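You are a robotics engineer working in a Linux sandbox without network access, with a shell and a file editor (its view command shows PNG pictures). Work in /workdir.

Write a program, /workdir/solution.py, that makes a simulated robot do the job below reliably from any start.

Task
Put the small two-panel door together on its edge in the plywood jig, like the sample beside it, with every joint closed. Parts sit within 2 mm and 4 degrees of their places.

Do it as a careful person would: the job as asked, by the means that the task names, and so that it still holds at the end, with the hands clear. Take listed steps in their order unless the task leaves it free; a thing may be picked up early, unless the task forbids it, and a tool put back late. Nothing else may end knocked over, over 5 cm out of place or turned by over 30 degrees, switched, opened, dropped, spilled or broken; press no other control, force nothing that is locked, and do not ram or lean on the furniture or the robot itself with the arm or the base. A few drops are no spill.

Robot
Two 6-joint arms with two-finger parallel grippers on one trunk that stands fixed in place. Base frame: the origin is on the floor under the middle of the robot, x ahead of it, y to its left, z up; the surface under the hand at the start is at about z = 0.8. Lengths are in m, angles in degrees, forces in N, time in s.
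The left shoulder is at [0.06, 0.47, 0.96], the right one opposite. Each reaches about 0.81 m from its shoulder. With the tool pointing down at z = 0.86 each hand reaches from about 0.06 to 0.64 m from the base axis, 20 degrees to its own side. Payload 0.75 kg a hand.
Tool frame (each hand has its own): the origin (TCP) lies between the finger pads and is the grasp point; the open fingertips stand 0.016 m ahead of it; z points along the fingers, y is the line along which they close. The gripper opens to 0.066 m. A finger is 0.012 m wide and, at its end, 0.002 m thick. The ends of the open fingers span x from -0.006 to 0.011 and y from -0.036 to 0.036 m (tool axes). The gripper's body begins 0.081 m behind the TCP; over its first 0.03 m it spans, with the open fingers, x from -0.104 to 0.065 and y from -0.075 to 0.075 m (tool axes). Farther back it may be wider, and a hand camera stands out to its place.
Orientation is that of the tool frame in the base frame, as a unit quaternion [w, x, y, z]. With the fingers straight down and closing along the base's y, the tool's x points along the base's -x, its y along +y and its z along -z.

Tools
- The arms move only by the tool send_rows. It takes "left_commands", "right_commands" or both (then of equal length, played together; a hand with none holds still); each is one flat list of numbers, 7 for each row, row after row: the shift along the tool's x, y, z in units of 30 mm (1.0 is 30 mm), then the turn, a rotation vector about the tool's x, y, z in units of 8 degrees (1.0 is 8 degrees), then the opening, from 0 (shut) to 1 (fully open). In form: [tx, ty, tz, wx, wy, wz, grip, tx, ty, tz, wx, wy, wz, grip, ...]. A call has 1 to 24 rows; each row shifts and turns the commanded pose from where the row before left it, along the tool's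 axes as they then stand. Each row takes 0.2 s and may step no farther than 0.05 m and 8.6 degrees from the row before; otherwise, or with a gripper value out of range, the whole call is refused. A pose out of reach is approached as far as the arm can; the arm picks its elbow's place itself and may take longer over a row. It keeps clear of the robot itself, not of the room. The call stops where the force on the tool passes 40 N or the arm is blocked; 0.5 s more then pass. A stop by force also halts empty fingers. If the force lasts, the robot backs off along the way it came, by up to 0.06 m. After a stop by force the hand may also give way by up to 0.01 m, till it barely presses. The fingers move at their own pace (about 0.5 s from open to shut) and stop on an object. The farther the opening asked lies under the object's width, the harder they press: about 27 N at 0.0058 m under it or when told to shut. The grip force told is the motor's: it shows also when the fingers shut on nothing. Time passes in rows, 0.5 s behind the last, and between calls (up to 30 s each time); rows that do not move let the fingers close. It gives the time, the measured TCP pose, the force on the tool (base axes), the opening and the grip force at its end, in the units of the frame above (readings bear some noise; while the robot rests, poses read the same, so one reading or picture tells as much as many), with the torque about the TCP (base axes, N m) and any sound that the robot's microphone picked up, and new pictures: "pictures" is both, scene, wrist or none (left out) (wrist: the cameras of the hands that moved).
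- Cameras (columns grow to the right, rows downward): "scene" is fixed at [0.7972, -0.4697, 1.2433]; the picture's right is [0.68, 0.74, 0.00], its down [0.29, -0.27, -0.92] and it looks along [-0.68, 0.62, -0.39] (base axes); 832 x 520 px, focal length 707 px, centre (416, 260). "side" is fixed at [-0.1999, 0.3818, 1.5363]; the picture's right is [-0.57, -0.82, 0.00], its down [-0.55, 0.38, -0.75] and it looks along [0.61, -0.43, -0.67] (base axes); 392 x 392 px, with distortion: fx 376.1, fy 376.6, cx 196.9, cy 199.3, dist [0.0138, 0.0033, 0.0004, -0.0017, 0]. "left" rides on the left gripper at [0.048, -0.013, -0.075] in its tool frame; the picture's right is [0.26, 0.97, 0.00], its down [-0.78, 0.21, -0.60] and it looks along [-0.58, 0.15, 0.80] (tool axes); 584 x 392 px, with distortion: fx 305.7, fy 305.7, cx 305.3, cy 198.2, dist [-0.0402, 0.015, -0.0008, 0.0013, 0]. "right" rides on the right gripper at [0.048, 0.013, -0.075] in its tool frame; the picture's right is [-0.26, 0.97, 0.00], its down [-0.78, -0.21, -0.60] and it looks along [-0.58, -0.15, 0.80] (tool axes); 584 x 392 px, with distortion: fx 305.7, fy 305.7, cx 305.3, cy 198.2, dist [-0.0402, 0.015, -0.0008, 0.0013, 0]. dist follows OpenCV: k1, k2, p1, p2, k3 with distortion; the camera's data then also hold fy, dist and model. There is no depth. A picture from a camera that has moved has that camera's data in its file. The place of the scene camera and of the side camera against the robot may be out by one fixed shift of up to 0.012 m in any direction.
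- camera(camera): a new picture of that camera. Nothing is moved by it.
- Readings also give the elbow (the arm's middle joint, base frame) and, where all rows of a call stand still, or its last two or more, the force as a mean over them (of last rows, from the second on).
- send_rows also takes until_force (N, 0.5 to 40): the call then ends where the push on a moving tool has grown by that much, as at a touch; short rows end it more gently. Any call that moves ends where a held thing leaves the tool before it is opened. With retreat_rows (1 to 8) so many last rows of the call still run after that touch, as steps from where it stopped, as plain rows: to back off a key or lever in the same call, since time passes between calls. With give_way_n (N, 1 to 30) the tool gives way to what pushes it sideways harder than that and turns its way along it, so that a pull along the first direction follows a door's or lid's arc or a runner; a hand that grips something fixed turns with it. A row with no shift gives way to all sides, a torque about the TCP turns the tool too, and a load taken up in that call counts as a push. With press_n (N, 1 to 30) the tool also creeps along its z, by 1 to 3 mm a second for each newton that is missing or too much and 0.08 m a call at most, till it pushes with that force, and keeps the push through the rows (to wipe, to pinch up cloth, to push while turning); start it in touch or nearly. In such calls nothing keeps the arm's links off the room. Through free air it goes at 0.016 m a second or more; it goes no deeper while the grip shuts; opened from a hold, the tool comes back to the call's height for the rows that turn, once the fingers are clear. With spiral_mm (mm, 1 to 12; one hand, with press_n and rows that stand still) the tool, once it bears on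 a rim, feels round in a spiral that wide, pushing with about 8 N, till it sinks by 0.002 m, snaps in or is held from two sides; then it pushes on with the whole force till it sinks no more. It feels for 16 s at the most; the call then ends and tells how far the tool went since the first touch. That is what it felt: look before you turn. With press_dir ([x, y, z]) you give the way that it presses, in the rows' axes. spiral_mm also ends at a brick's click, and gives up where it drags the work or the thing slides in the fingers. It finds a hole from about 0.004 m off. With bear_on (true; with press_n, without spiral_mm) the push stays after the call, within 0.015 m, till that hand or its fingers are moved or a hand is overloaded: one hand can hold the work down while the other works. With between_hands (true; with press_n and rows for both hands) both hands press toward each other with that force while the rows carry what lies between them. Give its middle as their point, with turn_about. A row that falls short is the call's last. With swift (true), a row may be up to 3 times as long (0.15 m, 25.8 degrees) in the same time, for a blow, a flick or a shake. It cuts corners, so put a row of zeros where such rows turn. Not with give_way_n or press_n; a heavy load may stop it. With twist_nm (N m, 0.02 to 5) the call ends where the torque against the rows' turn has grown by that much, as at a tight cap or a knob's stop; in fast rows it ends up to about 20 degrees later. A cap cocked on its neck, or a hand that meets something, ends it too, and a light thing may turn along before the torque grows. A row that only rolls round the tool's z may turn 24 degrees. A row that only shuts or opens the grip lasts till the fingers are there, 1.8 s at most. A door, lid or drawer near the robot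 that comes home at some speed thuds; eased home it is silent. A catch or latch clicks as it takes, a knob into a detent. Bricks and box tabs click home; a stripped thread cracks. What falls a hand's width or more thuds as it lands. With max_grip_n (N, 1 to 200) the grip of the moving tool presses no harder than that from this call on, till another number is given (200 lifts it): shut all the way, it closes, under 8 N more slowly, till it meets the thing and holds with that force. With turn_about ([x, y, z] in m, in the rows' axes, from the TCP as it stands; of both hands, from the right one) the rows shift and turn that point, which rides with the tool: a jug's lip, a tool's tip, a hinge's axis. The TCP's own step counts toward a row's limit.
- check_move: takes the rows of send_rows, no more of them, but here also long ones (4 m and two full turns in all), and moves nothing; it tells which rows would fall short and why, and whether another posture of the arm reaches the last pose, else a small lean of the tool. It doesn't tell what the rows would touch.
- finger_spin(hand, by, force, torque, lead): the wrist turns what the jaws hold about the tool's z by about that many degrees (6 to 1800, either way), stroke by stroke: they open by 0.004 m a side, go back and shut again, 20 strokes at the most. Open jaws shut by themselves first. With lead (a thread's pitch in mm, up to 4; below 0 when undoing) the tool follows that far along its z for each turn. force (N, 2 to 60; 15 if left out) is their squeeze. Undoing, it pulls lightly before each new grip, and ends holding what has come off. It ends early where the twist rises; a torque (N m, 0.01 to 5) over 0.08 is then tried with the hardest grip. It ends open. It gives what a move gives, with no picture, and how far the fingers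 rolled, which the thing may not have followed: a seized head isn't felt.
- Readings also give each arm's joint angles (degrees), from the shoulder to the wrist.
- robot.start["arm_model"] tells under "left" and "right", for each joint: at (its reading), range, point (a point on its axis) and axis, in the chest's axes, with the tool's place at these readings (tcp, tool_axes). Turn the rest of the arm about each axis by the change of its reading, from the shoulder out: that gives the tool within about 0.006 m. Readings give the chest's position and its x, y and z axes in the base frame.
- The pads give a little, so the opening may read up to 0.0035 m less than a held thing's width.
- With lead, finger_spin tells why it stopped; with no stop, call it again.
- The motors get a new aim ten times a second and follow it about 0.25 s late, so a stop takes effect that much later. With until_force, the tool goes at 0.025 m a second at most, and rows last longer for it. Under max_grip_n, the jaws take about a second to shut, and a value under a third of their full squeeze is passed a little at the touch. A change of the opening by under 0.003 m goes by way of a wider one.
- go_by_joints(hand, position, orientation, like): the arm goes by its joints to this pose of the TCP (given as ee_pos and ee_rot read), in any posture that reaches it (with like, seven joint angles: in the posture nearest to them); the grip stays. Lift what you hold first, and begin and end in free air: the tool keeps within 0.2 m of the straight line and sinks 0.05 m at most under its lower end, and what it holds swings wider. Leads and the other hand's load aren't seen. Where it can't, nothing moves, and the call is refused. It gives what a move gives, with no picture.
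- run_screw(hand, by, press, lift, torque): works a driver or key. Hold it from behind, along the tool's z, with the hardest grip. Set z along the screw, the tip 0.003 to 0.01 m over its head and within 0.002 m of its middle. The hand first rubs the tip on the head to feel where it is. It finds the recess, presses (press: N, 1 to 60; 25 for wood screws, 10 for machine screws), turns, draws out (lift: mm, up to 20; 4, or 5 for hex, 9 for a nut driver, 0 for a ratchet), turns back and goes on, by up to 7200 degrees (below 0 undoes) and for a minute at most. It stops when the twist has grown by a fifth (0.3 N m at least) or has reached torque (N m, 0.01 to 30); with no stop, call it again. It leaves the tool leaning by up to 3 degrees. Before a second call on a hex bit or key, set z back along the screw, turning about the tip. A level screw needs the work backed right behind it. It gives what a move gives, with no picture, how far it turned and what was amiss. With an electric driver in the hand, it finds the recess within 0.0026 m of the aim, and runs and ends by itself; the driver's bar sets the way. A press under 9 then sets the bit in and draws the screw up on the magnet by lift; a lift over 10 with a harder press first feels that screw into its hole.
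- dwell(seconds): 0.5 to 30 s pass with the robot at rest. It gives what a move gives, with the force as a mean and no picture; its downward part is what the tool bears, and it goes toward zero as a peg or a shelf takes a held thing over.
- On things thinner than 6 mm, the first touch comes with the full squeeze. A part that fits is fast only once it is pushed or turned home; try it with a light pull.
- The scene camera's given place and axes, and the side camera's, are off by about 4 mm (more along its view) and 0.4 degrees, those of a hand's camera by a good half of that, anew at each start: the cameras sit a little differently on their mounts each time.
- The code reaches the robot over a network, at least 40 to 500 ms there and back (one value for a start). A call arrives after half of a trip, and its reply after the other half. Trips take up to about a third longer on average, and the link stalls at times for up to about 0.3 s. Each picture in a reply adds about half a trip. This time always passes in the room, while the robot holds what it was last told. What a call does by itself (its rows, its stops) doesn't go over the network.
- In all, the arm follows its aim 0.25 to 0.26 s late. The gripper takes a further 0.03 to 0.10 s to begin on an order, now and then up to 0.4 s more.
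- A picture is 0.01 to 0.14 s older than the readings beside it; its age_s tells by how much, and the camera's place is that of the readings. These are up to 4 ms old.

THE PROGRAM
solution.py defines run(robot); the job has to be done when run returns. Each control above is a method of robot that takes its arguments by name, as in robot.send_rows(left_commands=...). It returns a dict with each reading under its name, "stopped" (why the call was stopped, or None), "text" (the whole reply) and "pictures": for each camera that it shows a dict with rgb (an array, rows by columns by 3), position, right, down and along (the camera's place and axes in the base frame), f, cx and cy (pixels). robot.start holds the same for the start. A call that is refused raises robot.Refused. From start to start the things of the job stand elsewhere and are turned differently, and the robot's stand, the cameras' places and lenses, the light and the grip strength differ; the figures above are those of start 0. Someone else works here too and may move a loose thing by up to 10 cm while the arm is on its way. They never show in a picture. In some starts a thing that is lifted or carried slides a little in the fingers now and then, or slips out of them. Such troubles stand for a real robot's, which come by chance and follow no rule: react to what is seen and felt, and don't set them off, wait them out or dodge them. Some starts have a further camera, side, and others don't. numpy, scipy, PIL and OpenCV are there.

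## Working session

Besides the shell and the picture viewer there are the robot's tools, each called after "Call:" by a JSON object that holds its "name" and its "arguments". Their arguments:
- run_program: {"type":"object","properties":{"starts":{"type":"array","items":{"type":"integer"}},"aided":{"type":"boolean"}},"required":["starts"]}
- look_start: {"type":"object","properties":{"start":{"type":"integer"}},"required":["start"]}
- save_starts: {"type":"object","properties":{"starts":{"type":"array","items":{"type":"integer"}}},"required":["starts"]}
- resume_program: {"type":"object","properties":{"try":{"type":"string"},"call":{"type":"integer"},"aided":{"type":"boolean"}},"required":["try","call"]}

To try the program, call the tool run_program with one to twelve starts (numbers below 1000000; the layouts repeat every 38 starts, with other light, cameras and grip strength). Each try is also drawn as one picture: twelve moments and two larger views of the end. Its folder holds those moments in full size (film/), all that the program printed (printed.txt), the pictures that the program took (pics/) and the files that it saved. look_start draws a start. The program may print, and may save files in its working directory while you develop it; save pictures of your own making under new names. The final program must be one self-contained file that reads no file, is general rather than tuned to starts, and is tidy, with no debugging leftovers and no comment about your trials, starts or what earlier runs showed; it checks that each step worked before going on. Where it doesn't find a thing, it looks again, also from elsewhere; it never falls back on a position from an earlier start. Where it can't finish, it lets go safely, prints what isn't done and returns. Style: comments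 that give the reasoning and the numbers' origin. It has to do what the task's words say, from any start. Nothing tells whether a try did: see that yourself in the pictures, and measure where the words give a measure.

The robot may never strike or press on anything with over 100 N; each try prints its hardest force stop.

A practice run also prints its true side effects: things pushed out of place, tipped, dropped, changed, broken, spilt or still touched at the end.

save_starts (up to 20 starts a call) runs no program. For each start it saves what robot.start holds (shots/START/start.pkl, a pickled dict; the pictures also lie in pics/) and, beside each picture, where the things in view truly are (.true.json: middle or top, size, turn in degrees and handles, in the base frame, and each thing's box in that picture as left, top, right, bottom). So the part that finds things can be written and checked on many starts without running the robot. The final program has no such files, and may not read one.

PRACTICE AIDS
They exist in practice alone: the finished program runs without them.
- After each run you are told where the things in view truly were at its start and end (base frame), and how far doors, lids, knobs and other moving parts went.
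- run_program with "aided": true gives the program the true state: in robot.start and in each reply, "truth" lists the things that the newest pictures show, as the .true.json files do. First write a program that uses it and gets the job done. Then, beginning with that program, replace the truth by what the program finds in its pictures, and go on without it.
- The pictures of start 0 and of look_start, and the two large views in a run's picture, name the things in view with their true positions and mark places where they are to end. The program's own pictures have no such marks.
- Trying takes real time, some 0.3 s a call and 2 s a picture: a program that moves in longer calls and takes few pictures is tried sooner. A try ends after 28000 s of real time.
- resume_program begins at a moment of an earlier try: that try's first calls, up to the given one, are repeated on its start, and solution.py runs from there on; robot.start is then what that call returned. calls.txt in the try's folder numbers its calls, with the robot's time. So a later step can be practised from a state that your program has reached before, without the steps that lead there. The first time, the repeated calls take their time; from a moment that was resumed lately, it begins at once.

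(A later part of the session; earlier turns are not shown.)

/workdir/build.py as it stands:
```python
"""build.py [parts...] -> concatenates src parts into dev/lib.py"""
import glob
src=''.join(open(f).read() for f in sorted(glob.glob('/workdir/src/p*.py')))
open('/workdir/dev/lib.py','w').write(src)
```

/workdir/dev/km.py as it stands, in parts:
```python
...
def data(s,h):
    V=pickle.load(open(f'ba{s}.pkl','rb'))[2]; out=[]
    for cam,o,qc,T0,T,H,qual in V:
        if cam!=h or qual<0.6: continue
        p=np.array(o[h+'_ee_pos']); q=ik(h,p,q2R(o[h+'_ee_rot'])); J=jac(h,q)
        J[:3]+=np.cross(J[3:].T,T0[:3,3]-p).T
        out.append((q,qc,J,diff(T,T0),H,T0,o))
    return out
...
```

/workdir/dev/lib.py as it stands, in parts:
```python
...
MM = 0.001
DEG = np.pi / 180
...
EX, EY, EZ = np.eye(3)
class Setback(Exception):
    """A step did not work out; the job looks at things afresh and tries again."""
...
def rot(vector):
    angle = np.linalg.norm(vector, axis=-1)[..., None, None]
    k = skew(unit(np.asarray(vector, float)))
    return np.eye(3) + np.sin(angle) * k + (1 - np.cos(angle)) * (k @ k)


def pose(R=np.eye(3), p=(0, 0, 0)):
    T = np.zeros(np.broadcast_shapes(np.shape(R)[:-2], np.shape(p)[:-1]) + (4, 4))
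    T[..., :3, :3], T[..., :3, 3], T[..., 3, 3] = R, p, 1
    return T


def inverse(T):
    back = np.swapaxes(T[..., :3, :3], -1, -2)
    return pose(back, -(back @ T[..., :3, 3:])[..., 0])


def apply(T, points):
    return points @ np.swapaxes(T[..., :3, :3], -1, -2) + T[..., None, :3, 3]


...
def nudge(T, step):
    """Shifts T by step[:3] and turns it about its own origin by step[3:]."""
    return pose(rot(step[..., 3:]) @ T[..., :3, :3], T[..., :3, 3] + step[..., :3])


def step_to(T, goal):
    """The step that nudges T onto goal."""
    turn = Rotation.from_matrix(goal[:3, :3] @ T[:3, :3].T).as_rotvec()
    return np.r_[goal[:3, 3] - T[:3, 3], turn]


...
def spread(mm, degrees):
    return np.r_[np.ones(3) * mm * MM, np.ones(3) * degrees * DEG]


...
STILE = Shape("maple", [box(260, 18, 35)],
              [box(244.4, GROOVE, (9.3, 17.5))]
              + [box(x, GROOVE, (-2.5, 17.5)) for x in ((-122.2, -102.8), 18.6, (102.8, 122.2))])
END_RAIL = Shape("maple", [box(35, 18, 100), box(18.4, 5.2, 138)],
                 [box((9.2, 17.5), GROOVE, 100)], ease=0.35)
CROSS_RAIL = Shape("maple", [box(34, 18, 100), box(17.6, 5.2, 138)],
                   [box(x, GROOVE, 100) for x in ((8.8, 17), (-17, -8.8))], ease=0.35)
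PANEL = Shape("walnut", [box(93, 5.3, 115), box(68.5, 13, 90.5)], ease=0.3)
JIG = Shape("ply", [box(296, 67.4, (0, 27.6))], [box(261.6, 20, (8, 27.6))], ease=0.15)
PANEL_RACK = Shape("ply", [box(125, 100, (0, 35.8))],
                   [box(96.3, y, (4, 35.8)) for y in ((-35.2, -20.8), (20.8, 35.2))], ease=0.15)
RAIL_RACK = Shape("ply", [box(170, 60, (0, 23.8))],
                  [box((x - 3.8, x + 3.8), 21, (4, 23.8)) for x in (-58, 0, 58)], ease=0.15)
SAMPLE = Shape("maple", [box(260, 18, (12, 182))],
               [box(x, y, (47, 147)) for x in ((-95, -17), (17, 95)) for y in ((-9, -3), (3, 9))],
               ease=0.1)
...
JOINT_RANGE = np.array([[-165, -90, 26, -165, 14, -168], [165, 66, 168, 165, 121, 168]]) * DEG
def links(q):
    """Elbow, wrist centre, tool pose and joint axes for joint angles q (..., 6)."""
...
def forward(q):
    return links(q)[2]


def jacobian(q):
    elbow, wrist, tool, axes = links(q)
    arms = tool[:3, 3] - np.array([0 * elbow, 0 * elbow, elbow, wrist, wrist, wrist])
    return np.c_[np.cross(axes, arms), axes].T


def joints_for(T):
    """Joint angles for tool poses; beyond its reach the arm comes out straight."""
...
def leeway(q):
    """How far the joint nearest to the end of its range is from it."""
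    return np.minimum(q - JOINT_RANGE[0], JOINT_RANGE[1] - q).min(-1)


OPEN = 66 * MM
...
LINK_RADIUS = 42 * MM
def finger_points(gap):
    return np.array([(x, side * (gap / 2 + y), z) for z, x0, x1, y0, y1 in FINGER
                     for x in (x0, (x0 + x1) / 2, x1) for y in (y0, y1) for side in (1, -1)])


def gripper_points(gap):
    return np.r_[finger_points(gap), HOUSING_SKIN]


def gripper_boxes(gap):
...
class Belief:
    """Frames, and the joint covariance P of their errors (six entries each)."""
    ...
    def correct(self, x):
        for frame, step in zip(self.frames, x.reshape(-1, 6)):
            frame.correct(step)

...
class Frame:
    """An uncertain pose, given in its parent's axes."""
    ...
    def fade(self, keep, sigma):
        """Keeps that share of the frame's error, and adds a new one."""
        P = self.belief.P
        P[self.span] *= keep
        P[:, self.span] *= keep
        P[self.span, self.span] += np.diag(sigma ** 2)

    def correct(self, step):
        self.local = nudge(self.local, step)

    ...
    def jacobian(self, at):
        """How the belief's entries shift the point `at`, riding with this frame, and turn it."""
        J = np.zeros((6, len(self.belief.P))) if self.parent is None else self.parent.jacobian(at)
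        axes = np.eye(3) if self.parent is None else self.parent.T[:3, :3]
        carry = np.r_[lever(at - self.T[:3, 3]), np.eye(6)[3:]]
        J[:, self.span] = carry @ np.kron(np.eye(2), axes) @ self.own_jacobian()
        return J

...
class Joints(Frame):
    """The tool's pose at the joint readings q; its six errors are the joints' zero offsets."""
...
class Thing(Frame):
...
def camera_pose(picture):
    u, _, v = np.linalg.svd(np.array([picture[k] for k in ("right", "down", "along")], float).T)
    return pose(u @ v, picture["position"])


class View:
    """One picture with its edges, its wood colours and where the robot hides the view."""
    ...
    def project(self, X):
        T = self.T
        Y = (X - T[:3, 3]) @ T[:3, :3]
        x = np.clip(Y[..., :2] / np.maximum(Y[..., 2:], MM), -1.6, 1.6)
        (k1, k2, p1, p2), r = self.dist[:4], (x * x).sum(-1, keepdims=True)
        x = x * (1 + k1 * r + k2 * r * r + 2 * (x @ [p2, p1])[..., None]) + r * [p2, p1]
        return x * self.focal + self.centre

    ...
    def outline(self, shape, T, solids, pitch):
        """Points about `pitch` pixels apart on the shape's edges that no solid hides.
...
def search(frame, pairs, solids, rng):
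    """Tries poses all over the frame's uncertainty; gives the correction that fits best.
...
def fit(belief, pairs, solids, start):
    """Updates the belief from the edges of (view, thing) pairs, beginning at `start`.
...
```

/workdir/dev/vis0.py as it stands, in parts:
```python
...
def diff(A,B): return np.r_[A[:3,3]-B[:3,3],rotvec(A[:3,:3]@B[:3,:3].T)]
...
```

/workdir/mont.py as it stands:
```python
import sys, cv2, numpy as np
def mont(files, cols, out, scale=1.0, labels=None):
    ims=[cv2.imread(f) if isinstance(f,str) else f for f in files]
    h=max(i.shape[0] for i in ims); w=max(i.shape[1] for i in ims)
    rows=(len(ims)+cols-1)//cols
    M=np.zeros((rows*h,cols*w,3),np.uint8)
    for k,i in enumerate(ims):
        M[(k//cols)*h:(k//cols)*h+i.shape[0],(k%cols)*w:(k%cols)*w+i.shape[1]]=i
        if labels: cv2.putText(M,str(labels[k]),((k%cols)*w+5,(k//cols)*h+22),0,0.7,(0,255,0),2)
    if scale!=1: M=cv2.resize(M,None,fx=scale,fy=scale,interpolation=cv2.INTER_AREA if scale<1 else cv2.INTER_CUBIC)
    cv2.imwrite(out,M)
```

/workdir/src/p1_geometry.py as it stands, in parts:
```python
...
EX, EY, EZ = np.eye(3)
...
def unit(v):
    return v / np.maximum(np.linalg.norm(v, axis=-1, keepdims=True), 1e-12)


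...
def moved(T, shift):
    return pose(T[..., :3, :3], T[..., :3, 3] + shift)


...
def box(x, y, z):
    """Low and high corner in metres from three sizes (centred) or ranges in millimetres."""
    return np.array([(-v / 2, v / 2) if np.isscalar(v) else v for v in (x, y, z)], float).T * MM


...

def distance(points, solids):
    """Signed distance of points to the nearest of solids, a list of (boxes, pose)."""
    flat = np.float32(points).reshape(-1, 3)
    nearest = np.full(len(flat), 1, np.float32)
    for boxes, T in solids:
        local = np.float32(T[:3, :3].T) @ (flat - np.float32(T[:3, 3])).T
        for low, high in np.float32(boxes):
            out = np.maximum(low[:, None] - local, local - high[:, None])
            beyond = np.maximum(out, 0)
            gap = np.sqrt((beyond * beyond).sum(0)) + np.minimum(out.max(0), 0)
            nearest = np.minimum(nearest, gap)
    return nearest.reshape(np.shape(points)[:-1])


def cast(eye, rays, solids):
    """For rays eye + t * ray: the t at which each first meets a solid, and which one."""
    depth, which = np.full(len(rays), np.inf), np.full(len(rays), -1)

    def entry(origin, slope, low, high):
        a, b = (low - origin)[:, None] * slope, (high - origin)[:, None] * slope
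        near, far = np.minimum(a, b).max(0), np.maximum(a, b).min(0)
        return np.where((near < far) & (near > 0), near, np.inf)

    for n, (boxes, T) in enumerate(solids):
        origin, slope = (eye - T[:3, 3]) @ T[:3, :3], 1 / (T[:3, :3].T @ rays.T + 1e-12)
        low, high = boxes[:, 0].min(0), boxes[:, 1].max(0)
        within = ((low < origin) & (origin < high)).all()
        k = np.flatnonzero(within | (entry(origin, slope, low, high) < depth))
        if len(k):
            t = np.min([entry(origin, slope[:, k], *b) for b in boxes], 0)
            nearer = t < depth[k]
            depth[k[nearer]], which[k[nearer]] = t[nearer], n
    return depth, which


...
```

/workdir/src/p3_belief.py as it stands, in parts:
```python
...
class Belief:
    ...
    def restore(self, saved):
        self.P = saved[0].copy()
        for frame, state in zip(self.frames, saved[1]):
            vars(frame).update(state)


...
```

```bash
cd /workdir/src && cat > p4_arm.py <<'EOF'


# --------------------------------------------------------------------------------------
# One arm: where it truly is, and how to get it to a pose in spite of its friction
# --------------------------------------------------------------------------------------

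# A joint comes to rest this far behind its command, going down and going up.
TRAIL = np.array([[-0.15, -0.3, -0.4, -0.25, -0.2, -0.25], [0.15, 0.9, 0.45, 0.25, 0.2, 0.25]]) * DEG


class Arm:
    """The readings miss the true pose by offsets of the base, the joints and the camera's mount.

    The filter learns those from the pictures. What then remains (about 0.25 mm and 0.08
    degrees) is the `tool` frame's own error, which is drawn anew as the arm moves on.
    """

    def __init__(self, robot, belief, side):
        self.robot, self.side, start = robot, side, robot.start
        shoulder = np.add(start["chest position"], start["arm_model"][side]["point"][1])
        self.nominal = pose(p=shoulder)
        self.base = Frame(belief, self.nominal, np.r_[10 * MM, 6 * MM, 6 * MM, np.full(3, 0.6 * DEG)])
        self.joints = Joints(belief, np.eye(4), np.array([1, 1, 1, 2.5, 2.5, 2]) * DEG, self.base)
        self.tool = Frame(belief, np.eye(4), spread(0, 0), self.joints)
        self.read(start)
        mount = inverse(self.nominal @ forward(self.q)) @ camera_pose(start["pictures"][side])
        self.camera = Frame(belief, mount, spread(4, 0.3), self.tool)
        self.aim, self.way, self.trail = self.q, np.zeros(6), TRAIL.copy()
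        self.opening, self.load = self.gap, None

    @property
    def q(self):
        return self.joints.q

    @property
    def T(self):
        return self.tool.T

    def read(self, reply):
        turn = Rotation.from_quat(np.roll(reply[self.side + "_ee_rot"], -1)).as_matrix()
        q = joints_for(inverse(self.nominal) @ pose(turn, reply[self.side + "_ee_pos"]))
        self.gap, self.force = reply[self.side + "_finger_gap"], np.array(reply[self.side + "_ft_force"])
        if (q != self.q).any():
            keep = 0.8 * np.exp(-np.abs(q - self.q).max() / (30 * DEG))
            self.tool.fade(keep, spread(0.25, 0.08) * np.sqrt(1 - keep ** 2))
            self.tool.local = nudge(np.eye(4), keep * step_to(np.eye(4), self.tool.local))
            self.joints.q = q
            self.joints.correct(0)

    def pose_at(self, q):
        return self.base.T @ forward(q + self.joints.offsets)

    def reading_for(self, T):
        """The joint readings at which the tool truly is at T."""
        return joints_for(inverse(self.base.T) @ T @ inverse(self.tool.local)) - self.joints.offsets

    def send(self, aims, opening=None, rest=1, **options):
        """Commands these joint angles, one row each, and then `rest` rows of standing still."""
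        if opening is not None:
            self.opening = opening
        aims = [*aims] + [aims[-1] if len(aims) else self.aim] * rest
        for n in range(0, len(aims), 24):
            T = forward(np.array([self.aim, *aims[n:n + 24]]))
            steps = inverse(T[:-1]) @ T[1:]
            rows = np.c_[steps[:, :3, 3] / (30 * MM),
                         Rotation.from_matrix(steps[:, :3, :3]).as_rotvec() / (8 * DEG),
                         np.full(len(steps), np.clip(self.opening / OPEN, 0, 1))]
            reply = self.robot.send_rows(**{self.side + "_commands": rows.ravel().tolist()}, **options)
            self.read(reply)
            self.aim = aims[n:n + 24][-1]
            if reply["stopped"]:
                self.aim = self.q
                raise Setback(f"the {self.side} arm was stopped: {reply['stopped']}")
        return reply

    def follow(self, path, pace=25 * MM, **options):
        """Takes the joints along a path of readings, with each command as far ahead as they trail."""
        path = np.array([self.q, *path])
        fine = np.concatenate([np.linspace(a, b, 21)[1:] for a, b in zip(path, path[1:])])
        fine = np.r_[path[:1], fine]
        shifts = np.linalg.norm(np.diff(forward(fine)[:, :3, 3], axis=0), axis=1)
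        turns = np.abs(np.diff(fine, axis=0)).sum(1)
        length = np.r_[0, np.cumsum(np.maximum(shifts / pace, turns / (6 * DEG)) + 1e-9)]
        # Rows grow from and shrink to nothing over three rows, so that nothing overshoots.
        count = int(length[-1] + 2.9)
        sizes = np.minimum(3, np.minimum(np.arange(count) + 1, count - np.arange(count)))
        marks = np.cumsum(sizes) / sizes.sum() * length[-1]
        aims, last = [], self.q
        for q in np.transpose([np.interp(marks, length, joint) for joint in fine.T]):
            going = np.abs(q - last) > 0.04 * DEG
            self.way, last = np.where(going, np.sign(q - last), self.way), np.where(going, q, last)
            aims.append(q + np.where(self.way > 0, self.trail[1], self.trail[0]))
        return self.send(aims, **options)

    def line(self, T, start=None):
        """Joint readings along the straight line to the pose T."""
        start = self.T if start is None else start
        return self.reading_for(nudge(start, np.linspace(0, 1, 9)[1:, None] * step_to(start, T)))
EOF
python3 /workdir/build.py
cat > /workdir/dev/dev.py <<'EOF'
"""Development helpers: recording, truth, drawing."""
import pickle, numpy as np, cv2, sys, time
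np.set_printoptions(linewidth=220,suppress=True,precision=2)
sys.path.insert(0,'/workdir')
from mont import mont
import lib
from lib import *
U=np.array([1e3,1e3,1e3,57.3,57.3,57.3])
def log(*a): print(*a,file=open('log.txt','a'))
class Rec:
    def __init__(s,robot): s.robot=robot; s.start=robot.start; s.calls=[]; s.Refused=robot.Refused; s.truth=robot.start.get('truth')
    def __getattr__(s,name):
        def f(**kw):
            o=getattr(s.robot,name)(**kw); s.calls.append((name,kw,o)); s.last=o
            if o.get('truth'): s.truth=o['truth']
            return o
        return f
    def save(s): pickle.dump((s.start,s.calls),open('rec.pkl','wb'))
KIND={'door stile':STILE,'end rail':END_RAIL,'cross rail':CROSS_RAIL,'raised panel':PANEL,'sample door':SAMPLE}
def tpose(t): return pose(rot(t['yaw']*DEG*EZ)@rot(t['tilt']*DEG*EX),t['centre'])
def truth_things(bl,truth):
    x,y,_=[t for t in truth if t['name']=='sample door'][0]['centre']; R=rot(90*DEG*EZ); flat=np.array([2*MM,2*MM,0,0,0,.5*DEG])
    fx=[Thing(bl,'jig',JIG,pose(R,[x-.045,y-.3,.8]),flat*0),Thing(bl,'prack',PANEL_RACK,pose(R,[x-.135,y-.05,.8]),flat),Thing(bl,'rrack',RAIL_RACK,pose(p=[x-.09,y-.535,.8]),flat),Thing(bl,'sample',SAMPLE,pose(R,[x,y,.8]),flat)]
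    parts=[Thing(bl,t['name'],KIND[t['name']],tpose(t),spread(1,1)) for t in truth if t['name'] in KIND and t['name']!='sample door']
    return fx,parts
def draw(view,rgb,things,scale=2,solids=None,hidden=True):
    im=rgb[...,::-1].copy()
    if hidden: im[view.hidden,0]=np.minimum(im[view.hidden,0],200)+40
    im=cv2.resize(im,None,fx=scale,fy=scale,interpolation=cv2.INTER_CUBIC); solids=solids or [t.solid for t in things]
    for t in things:
        for p in view.outline(t.shape,t.T,solids,4)[2]: dot(im,p,scale)
    return im
def dot(im,p,scale,c=(0,255,0),r=6): cv2.circle(im,tuple(np.round(((p+.5)*scale-.5)*8).astype(int)),r,c,-1,cv2.LINE_AA,3)
EOF
cat > /workdir/dev/t2.py <<'EOF'
from dev import *
s=int(sys.argv[1])
st,rec=pickle.load(open(f'../runs/005_start{s}/rec.pkl','rb'))
class R: start=st
bl=Belief(); arms={h:Arm(R,bl,h) for h in('left','right')}; fx,parts=truth_things(bl,st['truth']); rng=np.random.default_rng(0)
scene=Frame(bl,camera_pose(st['pictures']['scene']),spread(8,.5))
solids=lambda:[t.solid for t in fx+parts]
def rs(): return [(gripper_boxes(a.gap)+np.array([-1,1])[:,None]*8*MM,a.T) for a in arms.values()]
ims=[]
for n,(h,q,o) in enumerate([('both',0,st)]+rec):
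    for a in arms.values(): a.read(o)
    for c,p in o['pictures'].items():
        if c=='side': continue
        t=time.time(); cam=scene if c=='scene' else arms[c].camera
        v=View(p,cam,rs()); T0=v.T; pairs=[(v,f) for f in fx]; t1=time.time()
        G=cam.jacobian(T0[:3,3]); sd=np.sqrt(np.diag(G@bl.P@G.T))
        x=search(cam,pairs,solids(),rng); t2=time.time(); qual,cnt=fit(bl,pairs,solids,x)
        print(n,c,round(qual,2),cnt,'sd',sd*U,'innov',step_to(T0,v.T)*U,'t',np.array([t1-t,t2-t1,time.time()-t2]))
        if n%7==0:
            im=draw(v,p['rgb'],fx+parts,1)
            if c!='scene':
                for u in v.project(apply(arms[c].T,finger_points(arms[c].gap))): dot(im,u,1,(0,0,255),10)
            ims.append(im[:392,:584])
for a in arms.values(): print(a.joints.offsets/DEG,step_to(a.nominal,a.base.T)*U,a.camera.local[:3,3]*1e3)
mont(ims[:9],3,'../v/a.png')
EOF
cd /workdir/dev; python3 t2.py 24
```

```text
0 scene 0.96 598 sd [8.  8.  8.  0.5 0.5 0.5] innov [ 4.24 -8.75  1.37 -0.23 -0.36  0.5 ] t [0.08 0.19 0.05]
0 right 0.98 310 sd [14.   10.6  11.76  2.81  2.74  2.34] innov [ 3.95 -6.97  3.   -1.9   0.83  2.45] t [0.03 0.12 0.04]
0 left 0.95 520 sd [14.69 10.72 12.94  2.83  2.72  2.34] innov [12.32  9.32 -3.67  1.18  3.59  1.77] t [0.03 0.13 0.08]
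1 right 0.99 312 sd [3.54 3.27 1.69 0.41 0.42 0.36] innov [-0.16  1.52 -0.65  0.03 -0.06  0.23] t [0.03 0.12 0.04]
2 right 1.0 47 sd [2.89 2.25 1.44 0.36 0.33 0.16] innov [ 0.04 -0.63  0.18 -0.05 -0.1  -0.06] t [0.03 0.06 0.02]
3 right 0.92 25 sd [4.03 2.44 1.75 0.47 0.4  0.18] innov [ 2.16 -0.27 -0.84 -0.07 -0.13 -0.01] t [0.03 0.07 0.02]
4 right 0.99 336 sd [2.34 2.38 1.65 0.39 0.43 0.19] innov [-0.99  1.5   0.34 -0.12  0.33 -0.3 ] t [0.03 0.12 0.04]
5 right 0.99 265 sd [1.84 0.84 0.86 0.24 0.31 0.11] innov [-0.2  -0.35 -0.01  0.01 -0.   -0.03] t [0.03 0.12 0.04]
6 right 0.96 480 sd [1.18 0.64 0.73 0.15 0.18 0.11] innov [ 0.12  0.44 -0.32 -0.04  0.04  0.03] t [0.03 0.11 0.06]
7 right 1.0 208 sd [0.93 0.91 1.1  0.27 0.24 0.12] innov [ 0.02  0.16  0.05  0.08 -0.17 -0.01] t [0.03 0.11 0.04]
8 right 1.0 80 sd [0.65 0.59 0.45 0.15 0.15 0.1 ] innov [-0.04 -0.01 -0.   -0.04  0.02  0.02] t [0.03 0.01 0.02]
9 right 0.99 88 sd [0.63 0.63 0.4  0.16 0.16 0.09] innov [ 0.09  0.32 -0.27 -0.04 -0.05 -0.06] t [0.03 0.01 0.02]
10 right 0.96 144 sd [0.68 0.77 0.59 0.17 0.15 0.13] innov [ 0.21  0.15 -0.03 -0.05  0.02  0.01] t [0.03 0.01 0.03]
11 right 0.95 315 sd [0.61 0.51 0.44 0.12 0.14 0.1 ] innov [-0.01 -0.07  0.08 -0.01 -0.02 -0.01] t [0.03 0.01 0.04]
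12 right 1.0 271 sd [0.45 0.47 0.31 0.11 0.12 0.1 ] innov [ 0.26  0.02  0.04 -0.02  0.08 -0.02] t [0.03 0.01 0.04]
13 right 0.96 355 sd [0.45 0.46 0.37 0.11 0.11 0.1 ] innov [-0.13 -0.03  0.14  0.   -0.02 -0.  ] t [0.03 0.01 0.04]
14 right 0.96 315 sd [0.51 0.35 0.36 0.1  0.12 0.09] innov [ 0.09 -0.14  0.04 -0.02 -0.   -0.  ] t [0.03 0.01 0.04]
15 right 1.0 59 sd [0.42 0.4  0.39 0.1  0.11 0.09] innov [-0.03 -0.06  0.06 -0.02 -0.    0.  ] t [0.03 0.01 0.02]
16 right 0.99 253 sd [0.51 0.42 0.32 0.1  0.13 0.1 ] innov [-0.04 -0.01  0.25 -0.02  0.09 -0.04] t [0.03 0.01 0.04]
17 right 1.0 166 sd [0.42 0.45 0.47 0.1  0.12 0.1 ] innov [-0.02 -0.36 -0.06 -0.   -0.05 -0.04] t [0.03 0.01 0.04]
18 right 0.95 319 sd [0.44 0.35 0.3  0.09 0.11 0.09] innov [-0.07  0.08 -0.03  0.01  0.    0.02] t [0.03 0.01 0.05]
19 right 0.98 302 sd [0.41 0.32 0.36 0.09 0.1  0.09] innov [ 0.32  0.15 -0.28 -0.   -0.03  0.1 ] t [0.03 0.01 0.04]
20 right 0.98 169 sd [0.4  0.41 0.37 0.11 0.1  0.09] innov [-0.55 -0.3   0.15 -0.01 -0.04 -0.02] t [0.03 0.01 0.02]
21 right 0.99 539 sd [0.34 0.34 0.35 0.09 0.1  0.09] innov [ 0.06  0.29 -0.17 -0.1  -0.04  0.06] t [0.03 0.01 0.06]
22 right 0.99 175 sd [0.37 0.39 0.31 0.1  0.1  0.09] innov [ 0.1   0.06  0.06 -0.   -0.02  0.03] t [0.03 0.01 0.04]
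23 right 1.0 281 sd [0.39 0.35 0.29 0.09 0.1  0.09] innov [ 0.05  0.   -0.1  -0.02 -0.01 -0.02] t [0.03 0.01 0.05]
24 right 0.97 241 sd [0.39 0.37 0.32 0.09 0.1  0.09] innov [-0.01 -0.02  0.1  -0.06 -0.03  0.  ] t [0.03 0.01 0.04]
25 right 0.86 76 sd [0.4  0.36 0.32 0.1  0.1  0.09] innov [ 0.07 -0.01  0.02  0.01 -0.   -0.01] t [0.03 0.01 0.03]
26 right 1.0 215 sd [0.35 0.32 0.3  0.09 0.1  0.09] innov [ 0.11  0.01  0.05 -0.02 -0.03 -0.03] t [0.03 0.01 0.05]
27 right 0.99 269 sd [0.42 0.34 0.31 0.09 0.1  0.09] innov [ 0.03 -0.06 -0.03 -0.06 -0.01 -0.02] t [0.03 0.01 0.04]
28 right 0.94 357 sd [0.36 0.34 0.29 0.09 0.1  0.09] innov [ 0.04  0.02  0.1   0.07 -0.03  0.01] t [0.03 0.01 0.06]
29 right 1.0 50 sd [0.4  0.42 0.41 0.12 0.1  0.09] innov [-0.16  0.04 -0.19 -0.04  0.05  0.04] t [0.03 0.01 0.02]
30 right 0.98 487 sd [0.32 0.32 0.31 0.09 0.09 0.09] innov [-0.14  0.25 -0.18 -0.08  0.    0.03] t [0.03 0.01 0.07]
31 scene 0.95 601 sd [0.92 0.6  0.98 0.04 0.06 0.06] innov [ 0.05  0.02  0.12 -0.   -0.01  0.  ] t [0.04 0.01 0.05]
32 left 0.8 175 sd [6.26 6.   4.29 0.53 0.66 0.38] innov [-0.67 -5.13 -2.96 -0.45  0.26 -0.3 ] t [0.03 0.1  0.03]
33 left 1.0 380 sd [3.04 2.72 1.23 0.49 0.35 0.15] innov [-5.19  0.51  0.58  0.04  0.32 -0.09] t [0.03 0.1  0.04]
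34 left 0.99 275 sd [0.79 0.72 0.38 0.15 0.21 0.13] innov [-1.15 -0.25  0.09  0.01 -0.18 -0.03] t [0.03 0.09 0.04]
35 left 0.94 450 sd [1.16 0.81 0.62 0.15 0.18 0.11] innov [-0.75 -0.36 -0.2  -0.12 -0.04  0.02] t [0.03 0.01 0.05]
36 left 0.91 306 sd [0.65 0.66 0.53 0.17 0.18 0.17] innov [-0.66  0.23 -0.3  -0.04  0.06  0.06] t [0.03 0.1  0.05]
37 left 0.97 387 sd [0.45 0.46 0.4  0.1  0.11 0.09] innov [ 0.06 -0.41  0.51 -0.18  0.03 -0.13] t [0.03 0.01 0.04]
38 left 0.98 214 sd [0.62 0.59 0.5  0.13 0.18 0.12] innov [ 0.21  0.28 -0.1   0.03  0.08  0.11] t [0.03 0.01 0.03]
39 left 1.0 371 sd [0.58 0.38 0.45 0.1  0.1  0.09] innov [-0.19 -0.34 -0.17  0.1   0.07 -0.11] t [0.03 0.1  0.06]
40 left 0.99 424 sd [0.45 0.4  0.39 0.1  0.12 0.1 ] innov [ 0.04  0.09 -0.2  -0.01 -0.02 -0.02] t [0.03 0.01 0.05]
41 left 0.9 212 sd [0.39 0.4  0.3  0.09 0.1  0.09] innov [ 0.16 -0.23  0.36 -0.02 -0.04 -0.01] t [0.03 0.01 0.04]
42 left 0.95 461 sd [0.43 0.38 0.33 0.09 0.11 0.09] innov [-0.07 -0.11 -0.01 -0.03  0.06  0.06] t [0.03 0.01 0.06]
43 left 0.98 356 sd [0.45 0.4  0.36 0.1  0.1  0.09] innov [-0.03  0.01  0.25  0.03 -0.07 -0.08] t [0.03 0.01 0.06]
44 left 0.99 385 sd [0.36 0.37 0.33 0.09 0.1  0.09] innov [ 0.09 -0.02 -0.07 -0.03 -0.02  0.04] t [0.03 0.01 0.06]
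45 left 0.84 187 sd [0.37 0.37 0.28 0.1  0.1  0.09] innov [-0.1  -0.11 -0.1   0.04  0.   -0.07] t [0.03 0.01 0.03]
46 left 0.93 308 sd [0.4  0.4  0.32 0.09 0.1  0.09] innov [-0.12 -0.14  0.2   0.03 -0.08  0.01] t [0.03 0.01 0.04]
47 left 0.92 423 sd [0.35 0.33 0.29 0.09 0.09 0.09] innov [-0.08  0.01 -0.12  0.04  0.08  0.11] t [0.03 0.01 0.06]
48 left 0.92 253 sd [0.37 0.36 0.28 0.09 0.09 0.09] innov [ 0.16 -0.1   0.04  0.04 -0.04  0.05] t [0.03 0.01 0.05]
49 left 0.97 388 sd [0.35 0.35 0.32 0.09 0.1  0.09] innov [ 0.01  0.23  0.02 -0.1   0.1   0.02] t [0.03 0.01 0.05]
50 left 0.96 532 sd [0.45 0.45 0.31 0.11 0.1  0.1 ] innov [-0.    0.21  0.06 -0.02 -0.    0.06] t [0.03 0.01 0.06]
51 left 0.96 229 sd [0.35 0.34 0.28 0.09 0.09 0.09] innov [-0.05  0.05  0.07 -0.01  0.    0.08] t [0.03 0.01 0.03]
52 left 0.96 284 sd [0.37 0.35 0.29 0.09 0.09 0.09] innov [ 0.21 -0.16 -0.2   0.1  -0.07 -0.02] t [0.03 0.01 0.04]
53 left 0.97 149 sd [0.33 0.33 0.27 0.09 0.09 0.09] innov [-0.    0.08 -0.08  0.03 -0.01 -0.  ] t [0.03 0.01 0.02]
54 left 0.9 349 sd [0.33 0.33 0.33 0.09 0.09 0.09] innov [-0.02  0.07  0.13 -0.11  0.04 -0.02] t [0.03 0.01 0.06]
55 left 0.94 471 sd [0.34 0.33 0.28 0.08 0.09 0.08] innov [-0.06 -0.01  0.02 -0.    0.06 -0.01] t [0.03 0.01 0.06]
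56 left 0.92 168 sd [0.34 0.33 0.28 0.09 0.09 0.08] innov [ 0.03  0.12  0.12  0.03 -0.05  0.07] t [0.03 0.01 0.04]
57 left 0.96 496 sd [0.35 0.31 0.29 0.09 0.09 0.08] innov [ 0.18  0.07 -0.01  0.01 -0.02 -0.02] t [0.03 0.01 0.05]
58 left 0.91 307 sd [0.32 0.29 0.26 0.08 0.08 0.08] innov [-0.01  0.11  0.05  0.02  0.01  0.03] t [0.03 0.01 0.05]
59 left 0.93 320 sd [0.31 0.27 0.25 0.07 0.08 0.08] innov [ 0.03  0.06 -0.11  0.03  0.03  0.08] t [0.03 0.01 0.05]
60 left 0.98 132 sd [0.34 0.32 0.27 0.09 0.09 0.08] innov [ 0.03  0.05 -0.11 -0.   -0.06  0.07] t [0.03 0.01 0.03]
61 left 0.95 239 sd [0.34 0.31 0.27 0.08 0.08 0.08] innov [ 0.02 -0.07 -0.01  0.01 -0.   -0.05] t [0.03 0.01 0.04]
62 scene 0.95 601 sd [0.67 0.43 0.71 0.03 0.04 0.04] innov [ 0.03  0.01  0.05 -0.   -0.    0.  ] t [0.04 0.01 0.05]
[ 0.69  0.2   0.24 -2.32  3.08 -0.97] [11.79  1.11  0.69 -0.31 -0.25  0.23] [ 44.47 -11.69 -66.77]
[ 0.25 -0.32 -0.03 -1.17  2.29 -2.06] [ 7.42  0.88 -0.23 -0.16  0.3   0.1 ] [ 48.84  11.98 -77.2 ]
```

View /workdir/v/a.png

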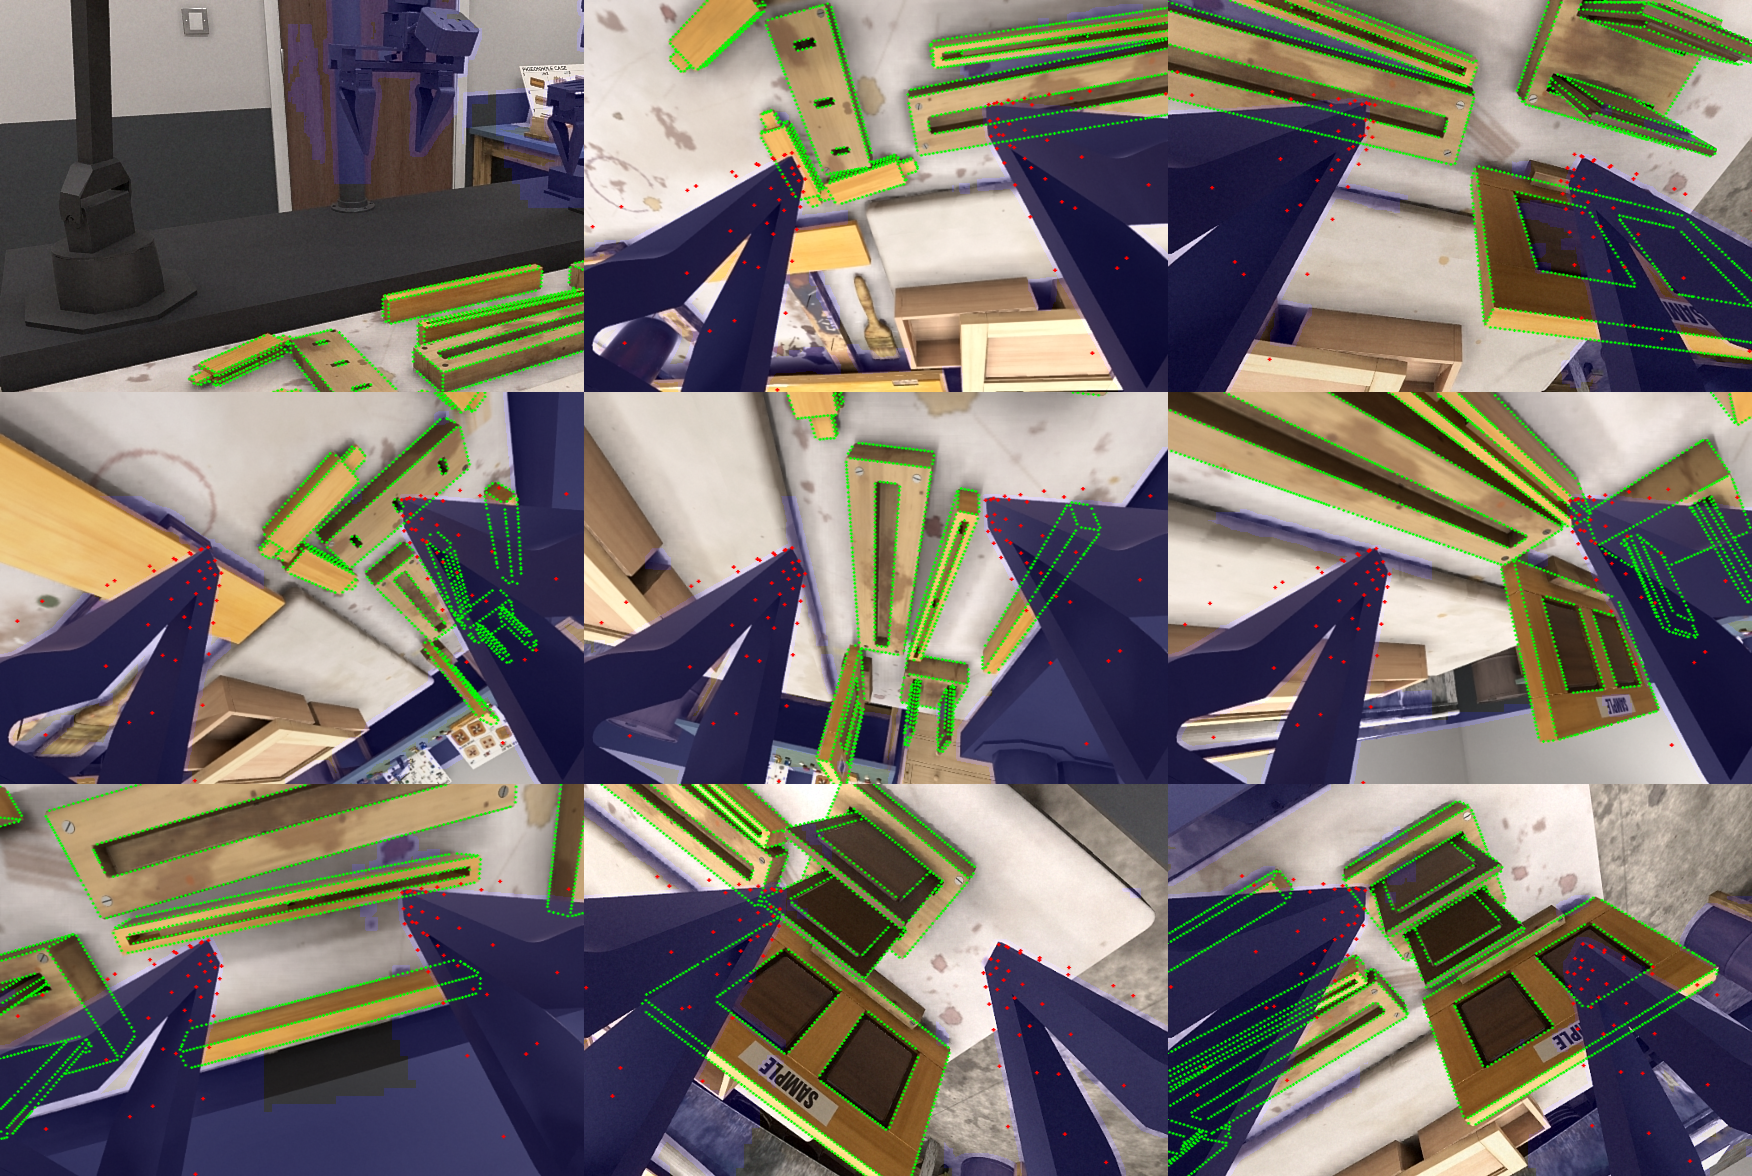

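```bash
ls /workdir/src /workdir/dev
```

```text
/workdir/dev:
__pycache__
a1.py
ba.py
ba1.pkl
ba12.pkl
ba24.pkl
base0.py
col.py
dev.py
g.py
kin0.py
km.py
km2.py
lib.py
o1.txt
o12.txt
o24.txt
shapes0.py
t1.py
t2.py
vis0.py

/workdir/src:
p1_geometry.py
p2_body.py
p3_belief.py
p4_arm.py
```

```bash
cd /workdir/src && python3 - <<'EOF'
s=open('p1_geometry.py').read()
old=s[s.index('def distance(points, solids):'):s.index('def cast(eye')]
new='''def distance(points, solids, cap=50 * MM):
    """Signed distance of points to the nearest of solids (pairs of boxes and pose), up to cap."""
    flat = np.float32(points).reshape(-1, 3).T.copy()
    nearest = np.full(flat.shape[1], cap, np.float32)
    for boxes, T in solids:
        low, high = boxes[:, 0].min(0), boxes[:, 1].max(0)
        middle, reach = T[:3, :3] @ (high + low) / 2 + T[:3, 3], np.abs(T[:3, :3]) @ (high - low) / 2
        k = np.flatnonzero((np.abs(flat - np.float32(middle)[:, None])
                            < np.float32(reach + cap)[:, None]).all(0))
        local = np.float32(T[:3, :3].T) @ (flat[:, k] - np.float32(T[:3, 3:]))
        for low, high in np.float32(boxes) if len(k) else ():
            out = np.maximum(low[:, None] - local, local - high[:, None])
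            gap = np.sqrt((np.maximum(out, 0) ** 2).sum(0)) + np.minimum(out.max(0), 0)
            nearest[k] = np.minimum(nearest[k], gap)
    return nearest.reshape(np.shape(points)[:-1])


def grown(solids, margin):
    return [(boxes + [[-margin], [margin]], T) for boxes, T in solids]


'''
open('p1_geometry.py','w').write(s.replace(old,new))
s=open('p4_arm.py').read()
s=s.replace('''    def reading_for(self, T):''','''    def solids(self):
        """The gripper, and the upper arm and forearm as square bars."""
        solids = [(gripper_boxes(self.gap), self.T)]
        elbow, wrist, _, axes = links(self.q + self.joints.offsets)
        for a, b in ((0 * elbow, elbow), (elbow, wrist)):
            along, r = unit(b - a), LINK_RADIUS
            bar = np.array([[[-r, -r, -r], [np.linalg.norm(b - a) + r, r, r]]])
            solids.append((bar, self.base.T @ pose(np.c_[along, axes[1], np.cross(along, axes[1])], a)))
        return solids

    def clearance(self, Q, points, obstacles):
        """For joint readings Q: how far the forearm and these points of the tool keep off."""
        elbow, wrist, tool, _ = links(Q + self.joints.offsets)
        limb = elbow[..., None, :] + np.linspace(0, 1, 8)[:, None] * (wrist - elbow)[..., None, :]
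        return np.minimum(distance(apply(self.base.T @ tool, points), obstacles).min(-1),
                          distance(apply(self.base.T, limb), obstacles, 0.1).min(-1) - LINK_RADIUS)

    def points(self):
        """The outline of the gripper and of what it holds, in tool axes."""
        points = gripper_points(self.gap)
        return points if self.load is None else np.r_[points, apply(self.load.local, self.load.shape.skin)]

    def reading_for(self, T):''')
open('p4_arm.py','w').write(s)
EOF
cat > p5_cell.py <<'EOF'


# --------------------------------------------------------------------------------------
# The work cell: looking at things and moving among them
# --------------------------------------------------------------------------------------

# In the base frame (mm): the bench top, and the robot's own table, pole and arm bases.
ROOM = np.array([box(3000, 3000, (700, 800)), box((-500, 168), 1500, (700, 834)),
                 box((-200, 0), 140, (700, 2000)),
                 box((-60, 165), (-570, -370), (700, 990)), box((-60, 165), (370, 570), (700, 990))])
PARKED = np.array([-10, -25, 95, 0, 100, 0]) * DEG


class Cell:
    def __init__(self, robot):
        self.robot, self.belief, self.rng = robot, Belief(), np.random.default_rng(0)
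        self.arms = [Arm(robot, self.belief, side) for side in ("left", "right")]
        self.scene = Frame(self.belief, camera_pose(robot.start["pictures"]["scene"]), spread(8, 0.5))
        self.cameras = {"scene": self.scene, **{arm.side: arm.camera for arm in self.arms}}
        self.fixtures, self.parts, self.furniture = [], [], [(ROOM, np.eye(4))]

    def other(self, arm):
        return self.arms[arm is self.arms[0]]

    def solids(self):
        return [thing.solid for thing in self.fixtures + self.parts]

    def obstacles(self, *left_out):
        things = [thing for thing in self.fixtures + self.parts if thing not in left_out]
        return self.furniture + [(thing.shape.bulk, thing.T) for thing in things]

    def view(self, name, picture=None):
        picture = picture or self.robot.camera(camera=name)["pictures"][name]
        robot = grown([solid for arm in self.arms for solid in arm.solids()], 3 * MM)
        return View(picture, self.cameras[name], robot)

    def match(self, frame, pairs, least):
        """Fits the pairs, searching over the frame's pose. Keeps a fit that finds enough edges."""
        saved = self.belief.save()
        share, count = fit(self.belief, pairs, self.solids, search(frame, pairs, self.solids(), self.rng))
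        if share < least or count < 20:
            self.belief.restore(saved)
        return share, count

    def look(self, *arms):
        """Pictures from these hands, whose cameras are then placed by the fixtures in them."""
        views = [self.view(arm.side) for arm in arms]
        for view in views:
            self.match(view.camera, [(view, thing) for thing in self.fixtures], 0.65)
        return views

    def track(self, thing, views, sigma):
        """Finds a thing again that may have moved by about sigma."""
        thing.fade(1, sigma)
        return self.match(thing, [(view, thing) for view in views], 0.6)

    def route(self, arm, goal, margin=25 * MM):
        """A clear way to the joint readings `goal`: straight, or over two raised points."""
        obstacles = self.obstacles(arm.load) + self.other(arm).solids()
        points, start = arm.points(), arm.q
        at_ends = arm.clearance(np.array([start, goal]), points, obstacles)
        raised = self.rng.uniform(0, 1, (400, 2, 1)) * np.linspace(0, 1, 400)[:, None, None] ** 0.5
        vias = np.array([start, goal]) + raised * DEG * (
            [0, -45, 15, 0, 10, 0] + self.rng.normal(size=(400, 2, 6)) * [6, 8, 20, 20, 20, 20])
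        for via in np.clip(vias, *JOINT_RANGE):
            path = np.array([start, *via, goal])
            Q = np.concatenate([np.linspace(a, b, int(np.abs(b - a).sum() / (4 * DEG)) + 2)
                                for a, b in zip(path, path[1:])])
            # Near its ends the way may be as tight as they are.
            off = np.abs(Q[:, None] - [start, goal]).max(-1)
            needed = np.minimum(margin, (at_ends - MM + off * 0.1).min(1))
            if all((arm.clearance(Q[k], points, obstacles) > needed[k]).all()
                   for k in (slice(2, None, 5), slice(None))):
                return path[1:]
        return None

    def travel(self, arm, goal, **options):
        path = self.route(arm, goal, **options)
        if path is None:
            raise Setback(f"the {arm.side} arm has no clear way")
        arm.follow(path)

    def park(self, arm):
        self.travel(arm, PARKED * [1 if arm.side == "right" else -1, 1, 1, 1, 1, 1])

    def viewpoints(self, arm, target, near, far, margin, count=3000):
        """Clear, reachable joint readings at which the hand's camera has the target in sight."""
        toward = unit(self.rng.normal(size=(count, 3)))
        toward[:, 2] = -np.abs(toward[:, 2])
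        right = unit(np.cross(toward, self.rng.normal(size=(count, 3))))
        # The fingers hide the lower half of the picture, so the target goes above its middle.
        R = np.stack([right, np.cross(toward, right), toward], -1) @ rot(-14 * DEG * EX)
        eye = target - toward * self.rng.uniform(near, far, (count, 1))
        T = pose(R, eye) @ inverse(arm.camera.local)
        Q = arm.reading_for(T)
        Q = Q[(leeway(Q) > 0) & (np.abs(Q[:, 3]) < 100 * DEG)][:300]
        obstacles = self.obstacles(arm.load) + self.other(arm).solids()
        return Q[arm.clearance(Q, arm.points(), obstacles) > margin]
EOF
python3 /workdir/build.py
cat >> /workdir/dev/dev.py <<'EOF'
def seeded(robot,cls=None,views=5):
    """cell with things from the truth, arms calibrated"""
    c=(cls or Cell)(robot); c.fixtures,c.parts=truth_things(c.belief,robot.start['truth']); j=c.fixtures[0].T[:3,3]
    c.furniture.append((np.array([box((102,600),(-231,415),(0,31)),box((120,200),(-785,-245),(0,34)),box((235,600),2000,(0,150))]),pose(p=j)))
    for n in('scene','left','right'):
        v=c.view(n,robot.start['pictures'][n]); log(n,c.match(v.camera,[(v,t) for t in c.fixtures],.65))
    for a in c.arms: c.park(a)
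    for a in c.arms:
        seen=[a.q]
        for k in range(views):
            Q=c.viewpoints(a,j+[0,0.05*(1 if a.side=='left' else -1),0.03],0.22,0.35,0.049)
            q=Q[np.argmax(np.linalg.norm(Q[:,None]-np.array(seen),axis=-1).min(1))]; seen.append(q)
            c.travel(a,q,margin=0.045); v=c.look(a)
            log(a.side,len(Q),q/DEG,'err',(a.q-q)/DEG,'lead',(a.aim-a.q)/DEG,a.way)
            for p in c.parts: c.track(p,v,spread(0,0))
        c.park(a)
    return c
def tr(robot,thing):
    ts=[t for t in robot.truth if t['name']==thing.name]
    if not ts: return None
    t=min(ts,key=lambda t:np.linalg.norm(t['centre']-thing.T[:3,3])); return t['centre'],t['yaw'],t['tilt'],t['foot_top_z']
def est(thing):
    T=thing.T; return T[:3,3].round(4).tolist(),round(np.degrees(np.arctan2(T[1,0],T[0,0])),1),round(np.degrees(np.arccos(T[2,2])),1)
EOF
cd /workdir; cat > solution.py <<'EOF'
import sys; sys.path.insert(0,'/workdir/dev')
from dev import *
def run(robot):
    robot=Rec(robot)
    try:
        c=seeded(robot); a=c.arms[1]; rng=np.random.default_rng(1)
        j=c.fixtures[0].T[:3,3]
        DOWN=np.diag([-1.,1,-1])
        T0=pose(rot(-50*DEG*EY)@DOWN,j+[0,-0.1,0.17])
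        c.travel(a,a.reading_for(T0)); data=[]
        for k in range(24):
            size=[1,1,2,2,4,10][k%6]*MM
            T=moved(T0,rng.normal(size=3)*size); q=a.reading_for(T); q0=a.q
            a.follow([q],pace=8*MM); q1=a.q; e=step_to(T,a.T)*U
            a.read(robot.dwell(seconds=1)) if k%4==0 else None
            log('dq',(q-q0)/DEG,'err',(q1-q)/DEG,'lead',(a.aim-q1)/DEG,'cart',e[:3],'creep',np.abs(a.q-q1).max()/DEG,a.force)
        for jn in range(5):
            for d in [.1]*8+[-.1]*16:
                q0=a.q; a.send([a.aim+np.eye(6)[jn]*d*DEG*(2 if jn in(1,2) else 1)],rest=0); data.append(((a.q-q0)[jn]/DEG,(a.aim-a.q)[jn]/DEG))
            log(jn,'moved',np.array(data[-24:])[:,0]); log(jn,'lead ',np.array(data[-24:])[:,1])
    finally: robot.save()
EOF
```

```text
(no output)
```

Call:
{"name": "run_program", "arguments": {"starts": [12], "aided": true}}

```text
start 12: the program ran to its end; ended at 480 s after 213 calls; force stops 0; side effects: none; picture: runs/008_start12/film.png
truly, at the start (base frame, m): door stile middle [0.342, 0.007, 0.817], turned -97.0 degrees; end rail middle [0.42, -0.396, 0.809], turned -14.0 degrees; end rail middle [0.376, -0.382, 0.809], turned 156.0 degrees; cross rail middle [0.297, -0.375, 0.809], turned -180.0 degrees; raised panel middle [0.282, 0.22, 0.861], turned -90.0 degrees; raised panel middle [0.338, 0.22, 0.861], turned -90.0 degrees; door stile middle [0.279, 0.008, 0.817], turned -94.0 degrees; sample door middle [0.445, 0.27, 0.897], turned -90.0 degrees
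truly, at the end (base frame, m): door stile middle [0.342, 0.007, 0.817], turned -97.0 degrees; end rail middle [0.42, -0.396, 0.809], turned -14.0 degrees; end rail middle [0.376, -0.382, 0.809], turned 156.0 degrees; cross rail middle [0.297, -0.375, 0.809], turned -180.0 degrees; raised panel middle [0.282, 0.22, 0.861], turned -90.0 degrees; raised panel middle [0.338, 0.22, 0.861], turned -90.0 degrees; door stile middle [0.279, 0.008, 0.817], turned -94.0 degrees; small pigeonhole drawer middle [0.74, -0.151, 0.857], turned -1.0 degrees; paper-wrapped board middle [0.702, 0.062, 0.815], turned -90.0 degrees; small framed panel middle [0.78, -0.025, 0.892], turned -94.0 degrees; sample door middle [0.445, 0.27, 0.897], turned -90.0 degrees; small pigeonhole drawer middle [0.75, 0.09, 0.857], turned -178.0 degrees
```

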